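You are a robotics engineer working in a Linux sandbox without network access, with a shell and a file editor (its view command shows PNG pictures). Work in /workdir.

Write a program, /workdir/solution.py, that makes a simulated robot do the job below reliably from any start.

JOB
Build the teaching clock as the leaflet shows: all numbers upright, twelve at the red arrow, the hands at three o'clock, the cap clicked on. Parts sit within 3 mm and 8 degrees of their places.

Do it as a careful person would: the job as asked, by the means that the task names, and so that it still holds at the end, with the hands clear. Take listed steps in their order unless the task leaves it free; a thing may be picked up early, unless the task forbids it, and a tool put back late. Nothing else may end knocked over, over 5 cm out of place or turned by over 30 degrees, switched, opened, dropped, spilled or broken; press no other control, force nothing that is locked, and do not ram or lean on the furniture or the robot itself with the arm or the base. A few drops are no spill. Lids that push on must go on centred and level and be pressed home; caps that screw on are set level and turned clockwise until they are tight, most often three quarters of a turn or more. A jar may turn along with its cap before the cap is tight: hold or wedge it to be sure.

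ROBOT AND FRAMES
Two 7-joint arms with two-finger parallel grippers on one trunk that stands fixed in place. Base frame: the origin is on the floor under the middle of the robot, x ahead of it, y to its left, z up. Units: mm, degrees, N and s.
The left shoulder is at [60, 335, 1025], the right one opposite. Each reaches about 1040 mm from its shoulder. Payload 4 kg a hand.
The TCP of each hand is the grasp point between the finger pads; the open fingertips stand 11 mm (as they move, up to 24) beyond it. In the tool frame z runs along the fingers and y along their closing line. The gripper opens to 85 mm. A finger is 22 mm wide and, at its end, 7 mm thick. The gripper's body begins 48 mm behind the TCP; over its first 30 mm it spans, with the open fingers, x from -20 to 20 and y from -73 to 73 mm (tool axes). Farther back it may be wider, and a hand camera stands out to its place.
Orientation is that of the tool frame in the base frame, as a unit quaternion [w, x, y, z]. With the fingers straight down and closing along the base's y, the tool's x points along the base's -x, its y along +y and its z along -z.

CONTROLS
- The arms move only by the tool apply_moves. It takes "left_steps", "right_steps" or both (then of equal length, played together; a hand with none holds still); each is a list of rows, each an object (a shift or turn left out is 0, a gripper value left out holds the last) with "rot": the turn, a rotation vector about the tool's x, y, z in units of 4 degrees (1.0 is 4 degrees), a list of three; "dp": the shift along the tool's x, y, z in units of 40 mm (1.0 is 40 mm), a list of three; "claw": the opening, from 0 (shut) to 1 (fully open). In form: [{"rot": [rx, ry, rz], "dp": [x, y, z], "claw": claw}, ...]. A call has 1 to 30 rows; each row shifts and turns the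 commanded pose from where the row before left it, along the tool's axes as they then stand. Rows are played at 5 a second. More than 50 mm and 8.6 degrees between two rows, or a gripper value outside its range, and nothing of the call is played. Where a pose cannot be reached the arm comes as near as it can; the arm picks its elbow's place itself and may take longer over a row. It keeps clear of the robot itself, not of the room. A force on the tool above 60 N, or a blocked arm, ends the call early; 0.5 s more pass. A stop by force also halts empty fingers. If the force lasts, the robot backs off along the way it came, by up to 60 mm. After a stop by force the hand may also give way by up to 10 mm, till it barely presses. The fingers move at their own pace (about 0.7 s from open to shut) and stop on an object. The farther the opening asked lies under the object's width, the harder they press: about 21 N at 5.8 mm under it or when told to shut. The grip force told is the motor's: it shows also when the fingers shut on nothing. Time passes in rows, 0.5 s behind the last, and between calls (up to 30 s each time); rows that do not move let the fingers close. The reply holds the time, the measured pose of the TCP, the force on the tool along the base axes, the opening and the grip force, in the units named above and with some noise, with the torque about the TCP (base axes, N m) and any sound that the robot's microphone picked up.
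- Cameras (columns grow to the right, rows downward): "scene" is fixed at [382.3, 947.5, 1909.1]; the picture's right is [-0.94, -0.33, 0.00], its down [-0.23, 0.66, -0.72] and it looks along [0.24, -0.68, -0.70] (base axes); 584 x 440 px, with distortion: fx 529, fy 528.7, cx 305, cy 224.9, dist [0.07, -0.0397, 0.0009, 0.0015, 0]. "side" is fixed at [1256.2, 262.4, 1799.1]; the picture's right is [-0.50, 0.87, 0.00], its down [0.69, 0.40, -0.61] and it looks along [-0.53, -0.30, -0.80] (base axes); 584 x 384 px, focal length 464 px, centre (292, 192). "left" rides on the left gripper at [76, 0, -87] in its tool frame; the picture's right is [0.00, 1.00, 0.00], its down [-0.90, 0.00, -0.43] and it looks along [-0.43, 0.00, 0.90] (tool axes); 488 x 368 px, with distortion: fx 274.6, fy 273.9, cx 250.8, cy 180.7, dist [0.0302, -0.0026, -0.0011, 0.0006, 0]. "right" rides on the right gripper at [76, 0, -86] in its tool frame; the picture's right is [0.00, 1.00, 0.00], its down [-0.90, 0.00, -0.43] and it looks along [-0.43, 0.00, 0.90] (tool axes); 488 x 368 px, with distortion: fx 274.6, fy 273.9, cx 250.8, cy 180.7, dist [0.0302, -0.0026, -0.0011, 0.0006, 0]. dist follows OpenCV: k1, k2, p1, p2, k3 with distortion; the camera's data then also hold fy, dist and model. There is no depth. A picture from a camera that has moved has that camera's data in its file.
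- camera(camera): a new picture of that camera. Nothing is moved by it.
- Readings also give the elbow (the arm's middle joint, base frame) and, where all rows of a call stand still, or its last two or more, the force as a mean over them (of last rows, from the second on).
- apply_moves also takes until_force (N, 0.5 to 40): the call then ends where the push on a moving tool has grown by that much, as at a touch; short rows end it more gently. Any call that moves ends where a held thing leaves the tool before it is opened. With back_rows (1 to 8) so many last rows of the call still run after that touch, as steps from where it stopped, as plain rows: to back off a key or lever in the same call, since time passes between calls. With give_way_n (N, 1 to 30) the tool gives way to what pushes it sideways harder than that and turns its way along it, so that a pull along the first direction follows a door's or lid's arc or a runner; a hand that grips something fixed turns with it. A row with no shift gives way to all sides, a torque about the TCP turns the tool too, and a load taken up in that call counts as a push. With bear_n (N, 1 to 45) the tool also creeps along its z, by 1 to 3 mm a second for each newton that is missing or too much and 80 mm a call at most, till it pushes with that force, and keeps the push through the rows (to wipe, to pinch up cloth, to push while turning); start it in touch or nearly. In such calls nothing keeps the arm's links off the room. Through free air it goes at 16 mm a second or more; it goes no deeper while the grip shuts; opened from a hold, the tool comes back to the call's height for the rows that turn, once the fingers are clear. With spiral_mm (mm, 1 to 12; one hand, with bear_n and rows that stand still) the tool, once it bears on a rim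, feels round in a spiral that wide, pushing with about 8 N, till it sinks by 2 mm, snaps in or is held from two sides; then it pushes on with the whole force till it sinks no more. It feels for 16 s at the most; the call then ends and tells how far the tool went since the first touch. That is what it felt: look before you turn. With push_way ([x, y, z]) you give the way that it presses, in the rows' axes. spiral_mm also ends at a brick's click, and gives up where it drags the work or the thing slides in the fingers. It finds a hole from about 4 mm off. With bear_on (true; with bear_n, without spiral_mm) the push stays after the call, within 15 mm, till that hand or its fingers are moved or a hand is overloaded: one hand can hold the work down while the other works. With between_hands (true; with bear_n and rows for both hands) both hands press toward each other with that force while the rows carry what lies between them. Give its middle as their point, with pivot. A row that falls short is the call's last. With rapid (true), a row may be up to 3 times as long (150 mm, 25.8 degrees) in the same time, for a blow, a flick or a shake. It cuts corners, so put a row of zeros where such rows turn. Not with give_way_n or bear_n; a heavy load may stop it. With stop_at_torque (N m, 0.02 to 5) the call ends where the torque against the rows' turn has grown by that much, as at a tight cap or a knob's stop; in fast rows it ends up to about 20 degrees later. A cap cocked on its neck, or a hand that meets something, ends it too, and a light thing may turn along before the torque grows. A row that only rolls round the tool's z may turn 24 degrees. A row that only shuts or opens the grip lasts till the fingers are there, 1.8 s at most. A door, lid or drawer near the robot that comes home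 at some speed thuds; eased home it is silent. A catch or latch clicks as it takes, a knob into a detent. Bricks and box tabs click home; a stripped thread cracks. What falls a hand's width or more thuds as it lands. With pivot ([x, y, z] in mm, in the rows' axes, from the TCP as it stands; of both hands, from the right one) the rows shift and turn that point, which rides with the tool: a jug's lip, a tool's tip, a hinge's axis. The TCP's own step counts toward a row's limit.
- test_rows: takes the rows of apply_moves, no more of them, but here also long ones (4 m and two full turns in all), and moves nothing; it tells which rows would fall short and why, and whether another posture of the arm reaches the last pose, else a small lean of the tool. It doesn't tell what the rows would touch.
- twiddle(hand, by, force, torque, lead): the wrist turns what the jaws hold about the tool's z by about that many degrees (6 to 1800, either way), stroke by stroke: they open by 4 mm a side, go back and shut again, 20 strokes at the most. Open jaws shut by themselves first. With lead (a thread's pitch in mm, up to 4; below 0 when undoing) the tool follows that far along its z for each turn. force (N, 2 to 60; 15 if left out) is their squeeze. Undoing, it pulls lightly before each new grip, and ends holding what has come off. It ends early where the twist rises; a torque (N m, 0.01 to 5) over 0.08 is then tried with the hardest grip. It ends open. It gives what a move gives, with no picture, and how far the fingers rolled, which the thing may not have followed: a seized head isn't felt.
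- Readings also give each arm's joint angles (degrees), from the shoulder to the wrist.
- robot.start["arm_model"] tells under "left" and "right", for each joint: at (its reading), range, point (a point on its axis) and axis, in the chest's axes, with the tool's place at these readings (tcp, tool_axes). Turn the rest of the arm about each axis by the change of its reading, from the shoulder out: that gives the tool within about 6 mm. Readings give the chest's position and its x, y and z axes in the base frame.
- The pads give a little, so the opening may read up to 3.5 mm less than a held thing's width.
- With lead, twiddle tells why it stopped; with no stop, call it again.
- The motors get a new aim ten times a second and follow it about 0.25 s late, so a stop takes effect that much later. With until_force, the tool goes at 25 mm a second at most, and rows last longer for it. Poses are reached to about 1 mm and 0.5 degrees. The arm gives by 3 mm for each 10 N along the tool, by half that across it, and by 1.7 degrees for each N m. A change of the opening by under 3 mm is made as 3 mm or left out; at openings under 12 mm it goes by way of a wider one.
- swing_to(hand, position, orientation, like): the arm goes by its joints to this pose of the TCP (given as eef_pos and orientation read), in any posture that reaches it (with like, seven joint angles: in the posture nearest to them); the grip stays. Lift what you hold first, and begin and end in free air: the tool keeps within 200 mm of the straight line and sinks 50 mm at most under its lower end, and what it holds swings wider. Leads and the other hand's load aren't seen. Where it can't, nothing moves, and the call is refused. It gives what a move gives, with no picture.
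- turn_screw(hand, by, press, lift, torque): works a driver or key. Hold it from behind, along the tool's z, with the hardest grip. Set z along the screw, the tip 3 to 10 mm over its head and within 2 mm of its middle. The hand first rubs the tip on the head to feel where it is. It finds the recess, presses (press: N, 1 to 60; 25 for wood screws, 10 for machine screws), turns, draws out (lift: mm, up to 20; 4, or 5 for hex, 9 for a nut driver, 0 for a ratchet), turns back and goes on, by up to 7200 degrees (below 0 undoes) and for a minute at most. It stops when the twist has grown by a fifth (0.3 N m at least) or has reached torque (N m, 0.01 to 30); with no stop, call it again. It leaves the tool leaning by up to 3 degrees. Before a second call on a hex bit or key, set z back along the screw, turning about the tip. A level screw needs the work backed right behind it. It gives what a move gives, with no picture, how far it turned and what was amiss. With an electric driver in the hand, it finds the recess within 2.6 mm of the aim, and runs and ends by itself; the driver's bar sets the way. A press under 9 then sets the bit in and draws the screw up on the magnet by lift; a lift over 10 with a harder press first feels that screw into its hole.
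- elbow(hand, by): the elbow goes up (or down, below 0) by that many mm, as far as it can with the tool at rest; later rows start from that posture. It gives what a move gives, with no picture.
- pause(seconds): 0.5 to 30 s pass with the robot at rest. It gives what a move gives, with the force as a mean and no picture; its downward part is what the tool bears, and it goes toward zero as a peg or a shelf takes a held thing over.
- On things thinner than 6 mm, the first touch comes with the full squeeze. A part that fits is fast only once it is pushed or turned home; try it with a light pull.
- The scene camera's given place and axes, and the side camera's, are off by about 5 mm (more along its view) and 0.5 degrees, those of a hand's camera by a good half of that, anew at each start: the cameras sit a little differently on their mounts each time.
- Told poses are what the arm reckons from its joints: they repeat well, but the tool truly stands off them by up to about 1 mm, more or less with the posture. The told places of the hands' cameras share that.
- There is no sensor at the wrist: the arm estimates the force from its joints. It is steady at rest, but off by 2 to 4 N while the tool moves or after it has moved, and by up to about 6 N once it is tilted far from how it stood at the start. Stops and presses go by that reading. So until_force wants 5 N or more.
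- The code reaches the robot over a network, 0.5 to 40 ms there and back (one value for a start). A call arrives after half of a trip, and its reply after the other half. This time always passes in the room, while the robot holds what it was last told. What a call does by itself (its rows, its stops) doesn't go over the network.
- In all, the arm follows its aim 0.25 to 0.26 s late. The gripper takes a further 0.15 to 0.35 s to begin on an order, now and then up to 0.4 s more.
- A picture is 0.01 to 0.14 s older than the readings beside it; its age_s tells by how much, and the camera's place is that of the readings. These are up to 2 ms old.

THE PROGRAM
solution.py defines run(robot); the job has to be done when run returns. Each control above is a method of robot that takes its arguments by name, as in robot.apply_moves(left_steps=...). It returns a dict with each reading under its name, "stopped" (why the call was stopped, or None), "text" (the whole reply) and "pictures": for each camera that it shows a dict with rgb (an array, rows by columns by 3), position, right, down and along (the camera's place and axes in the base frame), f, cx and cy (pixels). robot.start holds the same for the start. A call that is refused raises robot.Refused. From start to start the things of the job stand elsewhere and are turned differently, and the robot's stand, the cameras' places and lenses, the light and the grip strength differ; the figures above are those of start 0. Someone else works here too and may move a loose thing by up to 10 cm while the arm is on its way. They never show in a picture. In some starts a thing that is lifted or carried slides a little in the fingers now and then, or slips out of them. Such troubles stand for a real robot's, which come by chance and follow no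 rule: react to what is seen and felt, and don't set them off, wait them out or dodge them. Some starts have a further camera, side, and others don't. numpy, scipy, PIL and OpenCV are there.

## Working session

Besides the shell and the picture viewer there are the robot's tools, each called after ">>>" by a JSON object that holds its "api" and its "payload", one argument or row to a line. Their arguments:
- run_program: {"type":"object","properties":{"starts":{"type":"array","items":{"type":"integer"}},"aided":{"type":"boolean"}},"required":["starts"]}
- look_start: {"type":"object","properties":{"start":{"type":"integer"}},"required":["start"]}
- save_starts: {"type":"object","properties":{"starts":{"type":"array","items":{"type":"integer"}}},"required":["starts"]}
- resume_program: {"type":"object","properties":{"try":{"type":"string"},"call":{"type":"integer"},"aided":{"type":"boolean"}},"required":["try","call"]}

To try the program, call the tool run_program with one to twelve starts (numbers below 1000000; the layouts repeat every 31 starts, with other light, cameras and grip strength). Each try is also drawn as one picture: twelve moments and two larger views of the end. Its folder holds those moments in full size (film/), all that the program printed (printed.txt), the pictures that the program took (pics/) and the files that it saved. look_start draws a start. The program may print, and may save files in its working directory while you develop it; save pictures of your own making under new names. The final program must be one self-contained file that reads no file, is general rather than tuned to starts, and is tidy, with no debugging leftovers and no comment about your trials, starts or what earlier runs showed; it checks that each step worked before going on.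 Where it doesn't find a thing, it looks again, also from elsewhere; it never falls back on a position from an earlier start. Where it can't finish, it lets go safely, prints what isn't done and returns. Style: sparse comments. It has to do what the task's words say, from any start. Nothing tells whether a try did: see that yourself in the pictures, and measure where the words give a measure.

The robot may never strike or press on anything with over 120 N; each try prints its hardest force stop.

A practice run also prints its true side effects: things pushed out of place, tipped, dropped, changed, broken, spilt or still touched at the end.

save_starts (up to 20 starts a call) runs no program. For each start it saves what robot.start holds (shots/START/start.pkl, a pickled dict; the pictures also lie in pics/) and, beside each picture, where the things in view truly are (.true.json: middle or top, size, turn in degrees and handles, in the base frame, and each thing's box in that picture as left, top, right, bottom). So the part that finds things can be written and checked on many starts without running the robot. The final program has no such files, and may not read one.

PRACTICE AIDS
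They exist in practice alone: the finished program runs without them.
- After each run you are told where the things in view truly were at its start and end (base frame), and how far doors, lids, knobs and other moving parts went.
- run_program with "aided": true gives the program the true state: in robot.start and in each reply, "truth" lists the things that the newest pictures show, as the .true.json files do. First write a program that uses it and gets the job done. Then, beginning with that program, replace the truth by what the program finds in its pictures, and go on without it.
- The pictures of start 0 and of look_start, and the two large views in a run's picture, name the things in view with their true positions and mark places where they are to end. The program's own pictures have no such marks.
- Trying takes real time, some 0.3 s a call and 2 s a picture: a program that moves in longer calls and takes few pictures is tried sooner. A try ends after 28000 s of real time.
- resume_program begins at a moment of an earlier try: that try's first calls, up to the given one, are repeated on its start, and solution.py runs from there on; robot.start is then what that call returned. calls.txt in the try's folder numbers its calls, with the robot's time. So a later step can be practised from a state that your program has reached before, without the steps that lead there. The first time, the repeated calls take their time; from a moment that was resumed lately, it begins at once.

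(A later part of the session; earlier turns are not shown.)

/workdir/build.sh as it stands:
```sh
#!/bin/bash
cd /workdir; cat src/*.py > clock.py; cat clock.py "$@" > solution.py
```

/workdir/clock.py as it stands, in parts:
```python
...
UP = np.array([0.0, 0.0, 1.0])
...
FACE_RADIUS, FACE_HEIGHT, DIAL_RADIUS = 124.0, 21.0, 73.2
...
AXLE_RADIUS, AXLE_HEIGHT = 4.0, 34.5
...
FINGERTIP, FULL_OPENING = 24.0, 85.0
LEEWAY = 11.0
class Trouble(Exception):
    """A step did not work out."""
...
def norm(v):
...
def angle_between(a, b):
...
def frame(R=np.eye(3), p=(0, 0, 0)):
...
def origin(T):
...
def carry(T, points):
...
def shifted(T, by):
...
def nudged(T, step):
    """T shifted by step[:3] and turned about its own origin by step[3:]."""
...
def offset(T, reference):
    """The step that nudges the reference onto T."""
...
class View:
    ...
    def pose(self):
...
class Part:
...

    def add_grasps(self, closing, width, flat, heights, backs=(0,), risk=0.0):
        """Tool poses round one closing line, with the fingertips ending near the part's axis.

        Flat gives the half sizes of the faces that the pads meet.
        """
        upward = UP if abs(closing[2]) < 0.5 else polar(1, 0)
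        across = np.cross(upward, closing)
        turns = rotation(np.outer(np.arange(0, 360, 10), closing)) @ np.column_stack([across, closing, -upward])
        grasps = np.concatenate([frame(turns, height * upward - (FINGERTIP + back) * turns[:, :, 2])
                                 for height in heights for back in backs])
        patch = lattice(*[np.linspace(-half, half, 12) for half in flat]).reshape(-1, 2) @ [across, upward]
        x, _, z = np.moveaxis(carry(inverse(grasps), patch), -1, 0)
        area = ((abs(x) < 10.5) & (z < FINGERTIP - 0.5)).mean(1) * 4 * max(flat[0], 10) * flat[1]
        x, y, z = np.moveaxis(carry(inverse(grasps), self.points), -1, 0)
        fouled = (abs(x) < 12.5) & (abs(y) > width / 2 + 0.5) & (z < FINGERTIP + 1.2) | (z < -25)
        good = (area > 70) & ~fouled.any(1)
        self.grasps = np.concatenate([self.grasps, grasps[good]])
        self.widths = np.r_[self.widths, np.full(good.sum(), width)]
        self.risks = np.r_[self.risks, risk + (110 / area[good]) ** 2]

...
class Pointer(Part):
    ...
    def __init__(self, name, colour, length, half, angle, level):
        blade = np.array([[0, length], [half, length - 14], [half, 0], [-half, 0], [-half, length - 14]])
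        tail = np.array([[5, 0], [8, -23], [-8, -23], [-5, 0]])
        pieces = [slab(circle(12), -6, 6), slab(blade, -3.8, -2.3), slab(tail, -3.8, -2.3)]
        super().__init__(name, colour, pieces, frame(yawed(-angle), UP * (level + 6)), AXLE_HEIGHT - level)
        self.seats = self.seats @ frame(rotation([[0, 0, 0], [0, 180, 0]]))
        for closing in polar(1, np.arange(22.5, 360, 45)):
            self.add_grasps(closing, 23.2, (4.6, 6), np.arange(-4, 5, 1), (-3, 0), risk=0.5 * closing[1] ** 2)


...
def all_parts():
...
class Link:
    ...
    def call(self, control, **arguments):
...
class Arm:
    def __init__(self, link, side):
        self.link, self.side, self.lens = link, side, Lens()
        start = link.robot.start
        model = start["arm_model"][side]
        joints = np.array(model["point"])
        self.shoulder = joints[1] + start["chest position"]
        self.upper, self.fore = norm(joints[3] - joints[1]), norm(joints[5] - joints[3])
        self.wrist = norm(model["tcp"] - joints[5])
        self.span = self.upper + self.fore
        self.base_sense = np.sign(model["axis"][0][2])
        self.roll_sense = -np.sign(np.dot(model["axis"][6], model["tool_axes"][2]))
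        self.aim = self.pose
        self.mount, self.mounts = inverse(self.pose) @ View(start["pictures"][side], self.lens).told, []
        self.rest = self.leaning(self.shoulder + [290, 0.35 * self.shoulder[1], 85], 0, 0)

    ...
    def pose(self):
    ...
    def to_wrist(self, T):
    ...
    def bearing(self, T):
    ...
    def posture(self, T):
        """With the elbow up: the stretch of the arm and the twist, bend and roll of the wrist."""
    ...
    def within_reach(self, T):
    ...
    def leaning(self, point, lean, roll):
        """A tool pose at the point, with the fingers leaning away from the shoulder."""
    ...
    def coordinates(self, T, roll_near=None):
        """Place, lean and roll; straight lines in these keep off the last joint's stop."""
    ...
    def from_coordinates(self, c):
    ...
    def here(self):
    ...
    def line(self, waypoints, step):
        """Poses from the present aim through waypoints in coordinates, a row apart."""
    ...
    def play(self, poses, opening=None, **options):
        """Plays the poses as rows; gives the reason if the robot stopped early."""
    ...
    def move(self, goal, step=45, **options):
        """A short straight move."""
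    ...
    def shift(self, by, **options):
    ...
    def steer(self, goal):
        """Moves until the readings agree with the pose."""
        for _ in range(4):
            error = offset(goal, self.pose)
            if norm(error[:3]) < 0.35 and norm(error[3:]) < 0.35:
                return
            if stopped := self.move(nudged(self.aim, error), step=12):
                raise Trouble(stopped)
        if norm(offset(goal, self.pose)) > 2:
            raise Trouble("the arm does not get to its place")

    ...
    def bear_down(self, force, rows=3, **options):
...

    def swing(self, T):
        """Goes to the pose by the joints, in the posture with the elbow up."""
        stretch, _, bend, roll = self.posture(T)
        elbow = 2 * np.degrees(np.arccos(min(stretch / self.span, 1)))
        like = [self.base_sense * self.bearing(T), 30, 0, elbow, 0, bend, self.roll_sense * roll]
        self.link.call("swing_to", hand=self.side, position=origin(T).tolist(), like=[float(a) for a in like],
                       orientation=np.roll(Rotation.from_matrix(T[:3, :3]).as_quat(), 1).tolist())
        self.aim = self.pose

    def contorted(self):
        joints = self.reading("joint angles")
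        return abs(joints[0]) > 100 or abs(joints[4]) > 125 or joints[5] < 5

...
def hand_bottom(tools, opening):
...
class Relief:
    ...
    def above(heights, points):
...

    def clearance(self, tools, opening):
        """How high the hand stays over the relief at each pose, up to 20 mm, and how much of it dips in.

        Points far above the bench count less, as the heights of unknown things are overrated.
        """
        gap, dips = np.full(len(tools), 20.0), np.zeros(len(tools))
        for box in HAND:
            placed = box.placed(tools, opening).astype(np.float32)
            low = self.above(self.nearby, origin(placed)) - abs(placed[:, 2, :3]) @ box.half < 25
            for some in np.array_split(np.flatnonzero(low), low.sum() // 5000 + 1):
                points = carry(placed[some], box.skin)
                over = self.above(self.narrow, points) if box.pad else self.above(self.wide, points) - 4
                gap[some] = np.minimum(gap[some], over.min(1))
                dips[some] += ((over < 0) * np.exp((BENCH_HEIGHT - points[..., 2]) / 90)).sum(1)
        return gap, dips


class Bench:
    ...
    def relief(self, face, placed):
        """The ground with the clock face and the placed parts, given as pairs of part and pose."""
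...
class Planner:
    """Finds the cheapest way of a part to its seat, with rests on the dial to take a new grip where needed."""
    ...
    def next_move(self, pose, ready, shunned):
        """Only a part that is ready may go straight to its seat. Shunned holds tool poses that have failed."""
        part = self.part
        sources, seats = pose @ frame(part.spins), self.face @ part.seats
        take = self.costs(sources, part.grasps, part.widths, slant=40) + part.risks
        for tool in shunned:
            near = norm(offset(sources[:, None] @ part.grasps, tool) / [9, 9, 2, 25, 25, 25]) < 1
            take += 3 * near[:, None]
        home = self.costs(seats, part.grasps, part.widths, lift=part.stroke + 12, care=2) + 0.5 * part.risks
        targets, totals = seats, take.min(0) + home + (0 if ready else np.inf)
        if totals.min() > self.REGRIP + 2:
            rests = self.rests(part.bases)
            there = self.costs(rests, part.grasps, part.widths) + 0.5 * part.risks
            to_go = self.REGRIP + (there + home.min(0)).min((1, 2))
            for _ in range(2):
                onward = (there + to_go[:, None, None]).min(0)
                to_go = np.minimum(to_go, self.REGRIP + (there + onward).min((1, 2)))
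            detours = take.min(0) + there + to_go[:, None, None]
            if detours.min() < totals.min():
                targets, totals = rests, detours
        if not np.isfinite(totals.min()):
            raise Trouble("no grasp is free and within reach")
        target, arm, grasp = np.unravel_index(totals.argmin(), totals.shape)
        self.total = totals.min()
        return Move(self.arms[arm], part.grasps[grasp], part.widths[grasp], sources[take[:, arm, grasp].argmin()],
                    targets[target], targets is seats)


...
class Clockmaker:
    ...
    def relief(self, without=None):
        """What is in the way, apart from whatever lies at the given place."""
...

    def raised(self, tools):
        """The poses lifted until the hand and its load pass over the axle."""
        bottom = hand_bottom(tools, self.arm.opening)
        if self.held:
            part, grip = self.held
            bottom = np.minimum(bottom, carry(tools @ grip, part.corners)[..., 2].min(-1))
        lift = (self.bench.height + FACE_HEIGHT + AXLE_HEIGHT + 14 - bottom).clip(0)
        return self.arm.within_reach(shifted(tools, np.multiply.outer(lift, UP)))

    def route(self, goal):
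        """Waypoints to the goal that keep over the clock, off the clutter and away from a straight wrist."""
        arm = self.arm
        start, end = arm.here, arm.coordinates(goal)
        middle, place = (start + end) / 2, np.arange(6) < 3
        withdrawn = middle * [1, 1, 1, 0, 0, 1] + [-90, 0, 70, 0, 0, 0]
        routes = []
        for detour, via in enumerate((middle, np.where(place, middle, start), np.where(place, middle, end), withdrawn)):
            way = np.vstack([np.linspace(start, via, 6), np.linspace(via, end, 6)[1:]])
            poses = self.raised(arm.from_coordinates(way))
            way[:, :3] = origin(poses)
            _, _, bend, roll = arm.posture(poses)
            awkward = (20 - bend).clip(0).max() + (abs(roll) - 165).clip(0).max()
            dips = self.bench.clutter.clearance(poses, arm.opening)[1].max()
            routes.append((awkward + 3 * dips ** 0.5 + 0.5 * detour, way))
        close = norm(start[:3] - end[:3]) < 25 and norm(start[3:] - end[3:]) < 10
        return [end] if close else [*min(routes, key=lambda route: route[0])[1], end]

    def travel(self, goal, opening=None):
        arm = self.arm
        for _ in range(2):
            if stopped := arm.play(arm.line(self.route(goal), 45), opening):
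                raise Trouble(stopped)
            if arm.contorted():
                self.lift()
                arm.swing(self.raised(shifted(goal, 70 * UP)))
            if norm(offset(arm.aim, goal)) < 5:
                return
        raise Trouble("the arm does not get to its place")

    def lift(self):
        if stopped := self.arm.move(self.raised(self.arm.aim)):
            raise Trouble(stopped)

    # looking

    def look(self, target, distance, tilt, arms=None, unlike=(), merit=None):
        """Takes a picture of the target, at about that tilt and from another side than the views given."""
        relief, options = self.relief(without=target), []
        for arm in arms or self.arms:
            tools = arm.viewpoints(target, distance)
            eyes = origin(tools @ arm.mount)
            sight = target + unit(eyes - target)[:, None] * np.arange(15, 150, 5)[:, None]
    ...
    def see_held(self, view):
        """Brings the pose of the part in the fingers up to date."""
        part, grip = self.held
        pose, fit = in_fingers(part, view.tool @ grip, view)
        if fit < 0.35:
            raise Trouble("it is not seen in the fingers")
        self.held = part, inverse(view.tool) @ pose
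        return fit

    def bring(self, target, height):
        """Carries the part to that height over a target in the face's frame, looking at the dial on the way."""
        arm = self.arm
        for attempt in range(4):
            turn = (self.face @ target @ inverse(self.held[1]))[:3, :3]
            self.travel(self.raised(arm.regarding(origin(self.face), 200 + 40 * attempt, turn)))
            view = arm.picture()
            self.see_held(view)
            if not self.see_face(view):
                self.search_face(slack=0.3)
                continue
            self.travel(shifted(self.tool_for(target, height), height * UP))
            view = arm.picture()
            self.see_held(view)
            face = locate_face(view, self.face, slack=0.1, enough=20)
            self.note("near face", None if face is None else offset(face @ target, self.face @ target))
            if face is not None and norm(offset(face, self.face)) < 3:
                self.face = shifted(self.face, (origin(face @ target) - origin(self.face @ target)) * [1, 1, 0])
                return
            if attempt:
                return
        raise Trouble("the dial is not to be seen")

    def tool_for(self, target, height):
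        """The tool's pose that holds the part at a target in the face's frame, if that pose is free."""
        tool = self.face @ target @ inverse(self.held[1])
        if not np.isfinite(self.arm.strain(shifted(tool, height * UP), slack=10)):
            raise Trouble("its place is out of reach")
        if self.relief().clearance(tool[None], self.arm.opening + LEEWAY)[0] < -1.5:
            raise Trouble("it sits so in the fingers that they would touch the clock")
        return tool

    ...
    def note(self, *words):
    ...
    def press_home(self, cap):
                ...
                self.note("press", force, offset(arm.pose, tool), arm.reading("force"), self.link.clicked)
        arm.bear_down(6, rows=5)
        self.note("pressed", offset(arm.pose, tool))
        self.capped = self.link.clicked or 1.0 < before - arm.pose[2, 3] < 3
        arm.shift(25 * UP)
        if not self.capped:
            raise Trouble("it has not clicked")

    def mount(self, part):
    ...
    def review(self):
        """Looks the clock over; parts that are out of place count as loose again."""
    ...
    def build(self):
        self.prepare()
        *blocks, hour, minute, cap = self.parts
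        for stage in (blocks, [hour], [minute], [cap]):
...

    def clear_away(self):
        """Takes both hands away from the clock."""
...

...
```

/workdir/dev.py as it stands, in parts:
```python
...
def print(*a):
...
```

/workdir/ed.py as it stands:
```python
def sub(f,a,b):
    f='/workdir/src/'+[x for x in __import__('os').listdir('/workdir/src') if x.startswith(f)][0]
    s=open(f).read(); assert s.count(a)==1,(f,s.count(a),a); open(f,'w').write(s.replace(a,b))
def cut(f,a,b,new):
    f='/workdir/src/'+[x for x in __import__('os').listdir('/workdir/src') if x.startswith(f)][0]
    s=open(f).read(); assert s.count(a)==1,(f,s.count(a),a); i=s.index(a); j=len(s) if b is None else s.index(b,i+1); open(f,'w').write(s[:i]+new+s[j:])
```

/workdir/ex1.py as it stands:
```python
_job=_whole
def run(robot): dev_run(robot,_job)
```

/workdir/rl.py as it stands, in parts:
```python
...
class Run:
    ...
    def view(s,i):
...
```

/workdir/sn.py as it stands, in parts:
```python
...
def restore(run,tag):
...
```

```bash
cd /workdir && python3 - <<'E'
from ed import *
sub('d_',"""    def add_grasps(self, closing, width, flat, heights, backs=(0,), risk=0.0):
        \"\"\"Tool poses round one closing line, with the fingertips ending near the part's axis.

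        Flat gives the half sizes of the faces that the pads meet.
        \"\"\"""","""    def add_grasps(self, closing, width, flat, heights, backs, asides=(0,), risk=0.0):
        \"\"\"Tool poses round one closing line, with the fingertips ending back from and aside of points on the axis.

        Flat gives the half sizes of the faces that the pads meet.
        \"\"\"""")
sub('d_',"""        grasps = np.concatenate([frame(turns, height * upward - (FINGERTIP + back) * turns[:, :, 2])
                                 for height in heights for back in backs])""","""        grasps = np.concatenate([frame(turns, height * upward + turns @ [aside, 0, -FINGERTIP - back])
                                 for height in heights for back in backs for aside in asides])""")
sub('d_',"""            self.add_grasps(closing, 23.2, (4.6, 6), np.arange(-4, 5, 1), (-3, 0), risk=0.5 * closing[1] ** 2)
""","""            risk = 0.5 * closing[1] ** 2
            self.add_grasps(closing, 23.2, (4.6, 6), np.arange(-4, 5, 1), (-3, 0), risk=risk)
            self.add_grasps(closing, 23.2, (4.6, 6), [0], np.arange(-6, 3, 1.5), (-10, -7, -4, 4, 7, 10), risk + 0.7)
""")
E
./build.sh && python3 t32.py && python3 -c "
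import clock as C,time
t=time.time();P=C.all_parts();print(time.time()-t,[len(p.grasps) for p in P])"
```

```text
015_start10 [742.41 340.57 862.3 ] axes [ 0.26 -0.96 -0.13] [0.48 0.01 0.88] 0.7333704727597555 low 851.184382821363
 n 1764 1162 reach 159
  lean 12 slant 3 gap 10.9 dips 0.0 st 0.0 [-7.08  2.93  6.43]
  lean 22 slant 3 gap 10.7 dips 0.0 st 0.0 [-5.94  2.46  7.66]
  lean 4 slant 3 gap 6.0 dips 0.0 st 0.2 [-4.91  2.03  4.8 ]
  lean 24 slant 17 gap 4.9 dips 0.0 st 0.3 [-7.08 -2.93  6.43]
015_start16 [751.79 379.92 862.23] axes [ 0.13  0.99 -0.08] [ 0.59 -0.01  0.81] 0.6887318099788363 low 850.34055292105
 n 1764 1074 reach 58
  lean 10 slant 9 gap 8.5 dips 0.0 st 0.3 [7.08 2.93 6.43]
  lean 17 slant 9 gap 8.3 dips 0.0 st 0.0 [5.94 2.46 7.66]
  lean 24 slant 17 gap 4.6 dips 0.0 st 0.4 [ 5.94 -2.46  7.66]
  lean 24 slant 17 gap 4.6 dips 0.0 st 0.0 [ 5.94 -2.46  7.66]
015_start21 [757.14 385.05 862.68] axes [ 0.09  0.99 -0.07] [ 0.71 -0.02  0.7 ] 0.7756104254986059 low 849.9723802177162
 n 1764 576 reach 27
  lean 13 slant 12 gap 7.8 dips 0.0 st 0.4 [5.94 2.46 7.66]
  lean 56 slant 39 gap -6.0 dips 0.0 st 0.3 [1.85 4.46 8.88]
  lean 56 slant 39 gap -6.8 dips 0.0 st 0.3 [0.92 2.21 6.58]
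  lean 56 slant 39 gap -6.8 dips 0.0 st 0.3 [2.39 5.76 8.37]
1.5684964656829834 [9492, 3936, 3940, 9492, 3936, 3940, 9492, 3936, 3940, 9492, 3936, 3940, 1764, 2728, 1798]
```

```bash
cd /workdir && python3 - <<'E'
from ed import *
# lenient clearance at execution
sub('g_',"""    def clearance(self, tools, opening):
        \"\"\"How high the hand stays over the relief at each pose, up to 20 mm, and how much of it dips in.

        Points far above the bench count less, as the heights of unknown things are overrated.
        \"\"\"
        gap, dips = np.full(len(tools), 20.0), np.zeros(len(tools))""","""    def clearance(self, tools, opening, tight=False):
        \"\"\"How high the hand stays over the relief at each pose, up to 20 mm, and how much of it dips in.

        Points far above the bench count less, as the heights of unknown things are overrated.
        \"\"\"
        for_pads, for_body = (self.exact, self.narrow) if tight else (self.narrow, self.wide)
        gap, dips = np.full(len(tools), 20.0), np.zeros(len(tools))""")
sub('g_',"over = self.above(self.narrow, points) if box.pad else self.above(self.wide, points) - 4","over = self.above(for_pads, points) if box.pad else self.above(for_body, points) - 4")
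sub('i_',"self.relief().clearance(tool[None], self.arm.opening + LEEWAY)[0] < -1.5","self.relief().clearance(tool[None], self.arm.opening + LEEWAY - 3, tight=True)[0] < -1.5")
# planner guard
sub('h_',"""        if totals.min() > self.REGRIP + 2:
            rests = self.rests(part.bases)
""","""        if totals.min() > self.REGRIP + 2 and len(rests := self.rests(part.bases)):
""")
# rest pose, steer, swing
sub('f_',"self.rest = self.leaning(self.shoulder + [290, 0.35 * self.shoulder[1], 85], 0, 0)","self.rest = self.leaning(self.shoulder + [315, 0.38 * self.shoulder[1], 60], -12, 0)")
sub('f_',"""        for _ in range(4):
            error = offset(goal, self.pose)""","""        for gain in (1, 0.8, 0.6, 0.5, 0.5):
            error = offset(goal, self.pose)""")
sub('f_',"self.move(nudged(self.aim, error), step=12)","self.move(nudged(self.aim, gain * error), step=12)")
sub('f_',"if norm(offset(goal, self.pose)) > 2:\n            raise","if norm(offset(goal, self.pose)) > 3:\n            raise")
cut('i_',"    def raised(self, tools):","    def route(","""    def raised(self, tools):
        \"\"\"The poses lifted until the hand passes over the axle. Away from the clock a load is carried lower.\"\"\"
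        lift = self.bench.height + FACE_HEIGHT + AXLE_HEIGHT + 12 - hand_bottom(tools, self.arm.opening)
        if self.held:
            part, grip = self.held
            level = np.interp(norm(tools[..., :2, 3] - self.face[:2, 3]), (150, 230), (67, 52))
            lift = np.maximum(lift - 12, self.bench.height + level - carry(tools @ grip, part.corners)[..., 2].min(-1))
        return self.arm.within_reach(shifted(tools, np.multiply.outer(lift.clip(0), UP)))

""")
sub('i_',"""            poses = self.raised(arm.from_coordinates(way))
""","""            if self.held:
                way[1:-1, 2] = min(start[2], end[2])
            poses = self.raised(arm.from_coordinates(way))
""")
cut('i_',"    def travel(self","    # looking","""    def travel(self, goal, opening=None):
        arm = self.arm
        for _ in range(2):
            if arm.contorted() and not self.held:
                arm.play(arm.line(self.route(arm.rest), 45))
                arm.untwist()
            if stopped := arm.play(arm.line(self.route(goal), 28 if self.held else 45), opening):
                raise Trouble(stopped)
            if norm(offset(arm.aim, goal)) < 5:
                return
        raise Trouble("the arm does not get to its place")

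    def lift(self):
        \"\"\"Straight up, and with a load in from the bench's edge.\"\"\"
        arm = self.arm
        goals = [self.raised(arm.aim)]
        if self.held:
            goals.append(self.raised(shifted(goals[0], [max(self.face[0, 3] - 40 - arm.aim[0, 3], 0), 0, 0])))
        way = [arm.coordinates(goal, arm.here[5]) for goal in goals]
        if stopped := arm.play(arm.line(way, 20 if self.held else 45)):
            raise Trouble(stopped)

""")
cut('f_',"    def swing(self, T):","    def contorted(","""    def untwist(self):
        \"\"\"Goes to rest by the joints, in the posture with the elbow up.\"\"\"
        stretch, _, bend, roll = self.posture(self.rest)
        elbow = 2 * np.degrees(np.arccos(stretch / self.span))
        like = np.array([self.base_sense * self.bearing(self.rest), 15, 0, elbow, 0, bend, self.roll_sense * roll])
        turn = np.roll(Rotation.from_matrix(self.rest[:3, :3]).as_quat(), 1)
        try:
            self.link.call("swing_to", hand=self.side, position=origin(self.rest).tolist(), orientation=turn.tolist(),
                           like=like.tolist())
        except Trouble as trouble:
            print(f"The {self.side} arm keeps its posture: {trouble}.")
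        self.aim = self.pose

""")
sub('i_',"""            if arm.contorted():
                arm.swing(arm.rest)
""","""            if arm.contorted():
                arm.untwist()
""")
sub('i_',"        if fit < 0.35:\n","        if fit < 0.35 or view.opening < 8:\n")
sub('i_',"200 + 40 * attempt","190 + 45 * attempt")
cut('i_',"        *blocks, hour, minute, cap = self.parts","    def clear_away(","""        for count in (3, 6, 9, 12, 13, 14, 15):
            due = self.parts[:count]
            for _ in range(3):
                for part in due:
                    self.mount(part)
                if count in (12, 14, 15):
                    self.review()
                if all(part in self.mounted for part in due):
                    break
            else:
                raise Trouble("the leaflet's next step cannot follow")

""")
sub('i_',"""        arm.bear_down(6, rows=5)
        self.note("pressed\"""","""        if not self.link.clicked:
            arm.shift(-20 * UP, step=1.5)
            arm.move(tool)
        arm.bear_down(6, rows=5)
        self.note("pressed\"""")
E
./build.sh && grep -n "bear" runs/015_start18/dev.txt | tail -3; grep -n "press" runs/015_start18/dev.txt runs/015_start30/dev.txt | cut -c1-200; tail -32 runs/015_start18/calls.txt | cut -c1-200 | head -5
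```

```text
797:[798 #612] bear [ 0.1 -0.2 -1.1 -0.  -0.1  0.3]
833:[866 #668] bear [-0.4 -0.9 21.6 -0.5 -0.1 -0.1]
834:[866 #669]   stop: stopped in row 3 (left hand): it sank and bears again, or is held from two sides; the commanded pose is now the measured one
runs/015_start18/dev.txt:867:[931 #711] press [-0.3  0.1  1.   0.1 -0.4  0.2]
runs/015_start18/dev.txt:869:[933 #712] press 15 [-0.5  0.5 -0.1 -0.  -0.3  0.2] [-4.0, -1.1, 14.7] True
runs/015_start18/dev.txt:870:[934 #713] pressed [-0.4  0.5  0.  -0.  -0.3  0.2]
runs/015_start30/dev.txt:1731:[1705 #1241] press [ 0.1 -0.7  0.3  0.1  0.1  0.3]
runs/015_start30/dev.txt:1732:[1706 #1242] press 15 [ 0.2 -0.6  0.   0.1 -0.2  0.3] [-2.9, -1.4, 14.7] False
runs/015_start30/dev.txt:1734:[1708 #1243] press 25 [ 0.  -0.5 -1.  -0.1 -0.3  0.3] [-7.8, 0.1, 25.2] True
runs/015_start30/dev.txt:1735:[1710 #1244] pressed [ 0.1 -0.5 -0.8  0.1  0.1  0.3]
692 906.2 s camera
693 907.4 s apply_moves
694 907.4 s camera
695 908.2 s apply_moves
696 908.9 s apply_moves
```

```bash
cd /workdir && python3 - <<'E'
from ed import *
cut('i_',"""        if not self.link.clicked:
            arm.shift(-20 * UP, step=1.5)""","        arm.shift(25 * UP)\n        if not self.capped","""        arm.bear_down(6, rows=5)
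        self.note("pressed", offset(arm.pose, tool))
        sunk = 1.0 < before - arm.pose[2, 3] < 3
        if not (self.link.clicked or sunk):
            arm.shift(-17 * UP, step=1.5)
            arm.shift(17 * UP)
        self.capped = self.link.clicked or sunk
""")
E
./build.sh && cat > t34.py <<'E'
from sn import *
import time
for run in ('015_start10','015_start16','015_start21'):
    c=restore(run,'end')
    t=[t for t in c.loose if t.part.name=='hour hand'][-1]; part=t.part
    t0=time.time()
    pl=C.Planner(c.arms,part,c.face,c.relief(without=C.origin(t.pose)),c.bench.clutter)
    m=pl.next_move(t.pose,True,[])
    A=m.source@m.grasp; B=m.target@m.grasp
    print(run,m.arm.side,m.final,pl.total,C.angle_between(A[:3,2],-C.UP),C.angle_between(B[:3,2],-C.UP),C.carry(m.grasp,np.array([[0,0,24.]]))[0],time.time()-t0)
for a in c.arms: print(a.rest, a.posture(a.rest), a.to_wrist(a.rest), a.upper,a.fore,a.wrist)
E
/usr/bin/time -f %MkB python3 t34.py
```

```text
bash: /usr/bin/time: No such file or directory
```

```bash
cd /workdir && python3 t34.py
```

```text
015_start10 left True 8.123519040811267 23.68195854716424 40.00000000000001 [-7.1 -2.9  6.4] 1.1856648921966553
015_start16 left False 10.595176565771638 9.879687420183979 40.00000000000001 [7.1 2.9 6.4] 1.047163963317871
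015_start21 left False 12.220106134035012 13.136172508139303 50.000000000000014 [5.9 2.5 7.7] 1.0594515800476074
[[   0.9    0.4   -0.2  371.3]
 [   0.4   -0.9   -0.1  460.6]
 [  -0.2   -0.    -1.  1084.9]
 [   0.     0.     0.     1. ]] (np.float64(542.8963205510063), np.float64(-7.616363392984924e-16), np.float64(93.28179989505071), np.float64(7.900244184676985e-17)) [374.7 150.9 362.7] 420.8282903988276 314.47209733138493 309.5004038769578
[[   0.9   -0.4   -0.2  376.7]
 [  -0.4   -0.9    0.1 -462.4]
 [  -0.2    0.    -1.  1084.9]
 [   0.     0.     0.     1. ]] (np.float64(543.0340645902135), np.float64(-1.5581071655350572e-15), np.float64(93.29844909582278), np.float64(-7.272931066149147e-17)) [ 374.7 -151.5  362.7] 420.7864185070616 314.35923717937726 309.50066235793423
```

```bash
cd /workdir && ./build.sh dev.py ex1.py && python3 -c "import solution"; df -h /workdir | tail -1; du -sh runs
```

```text
/dev/vda        252G  5.5G   76G   7% /
3.9G	runs
```

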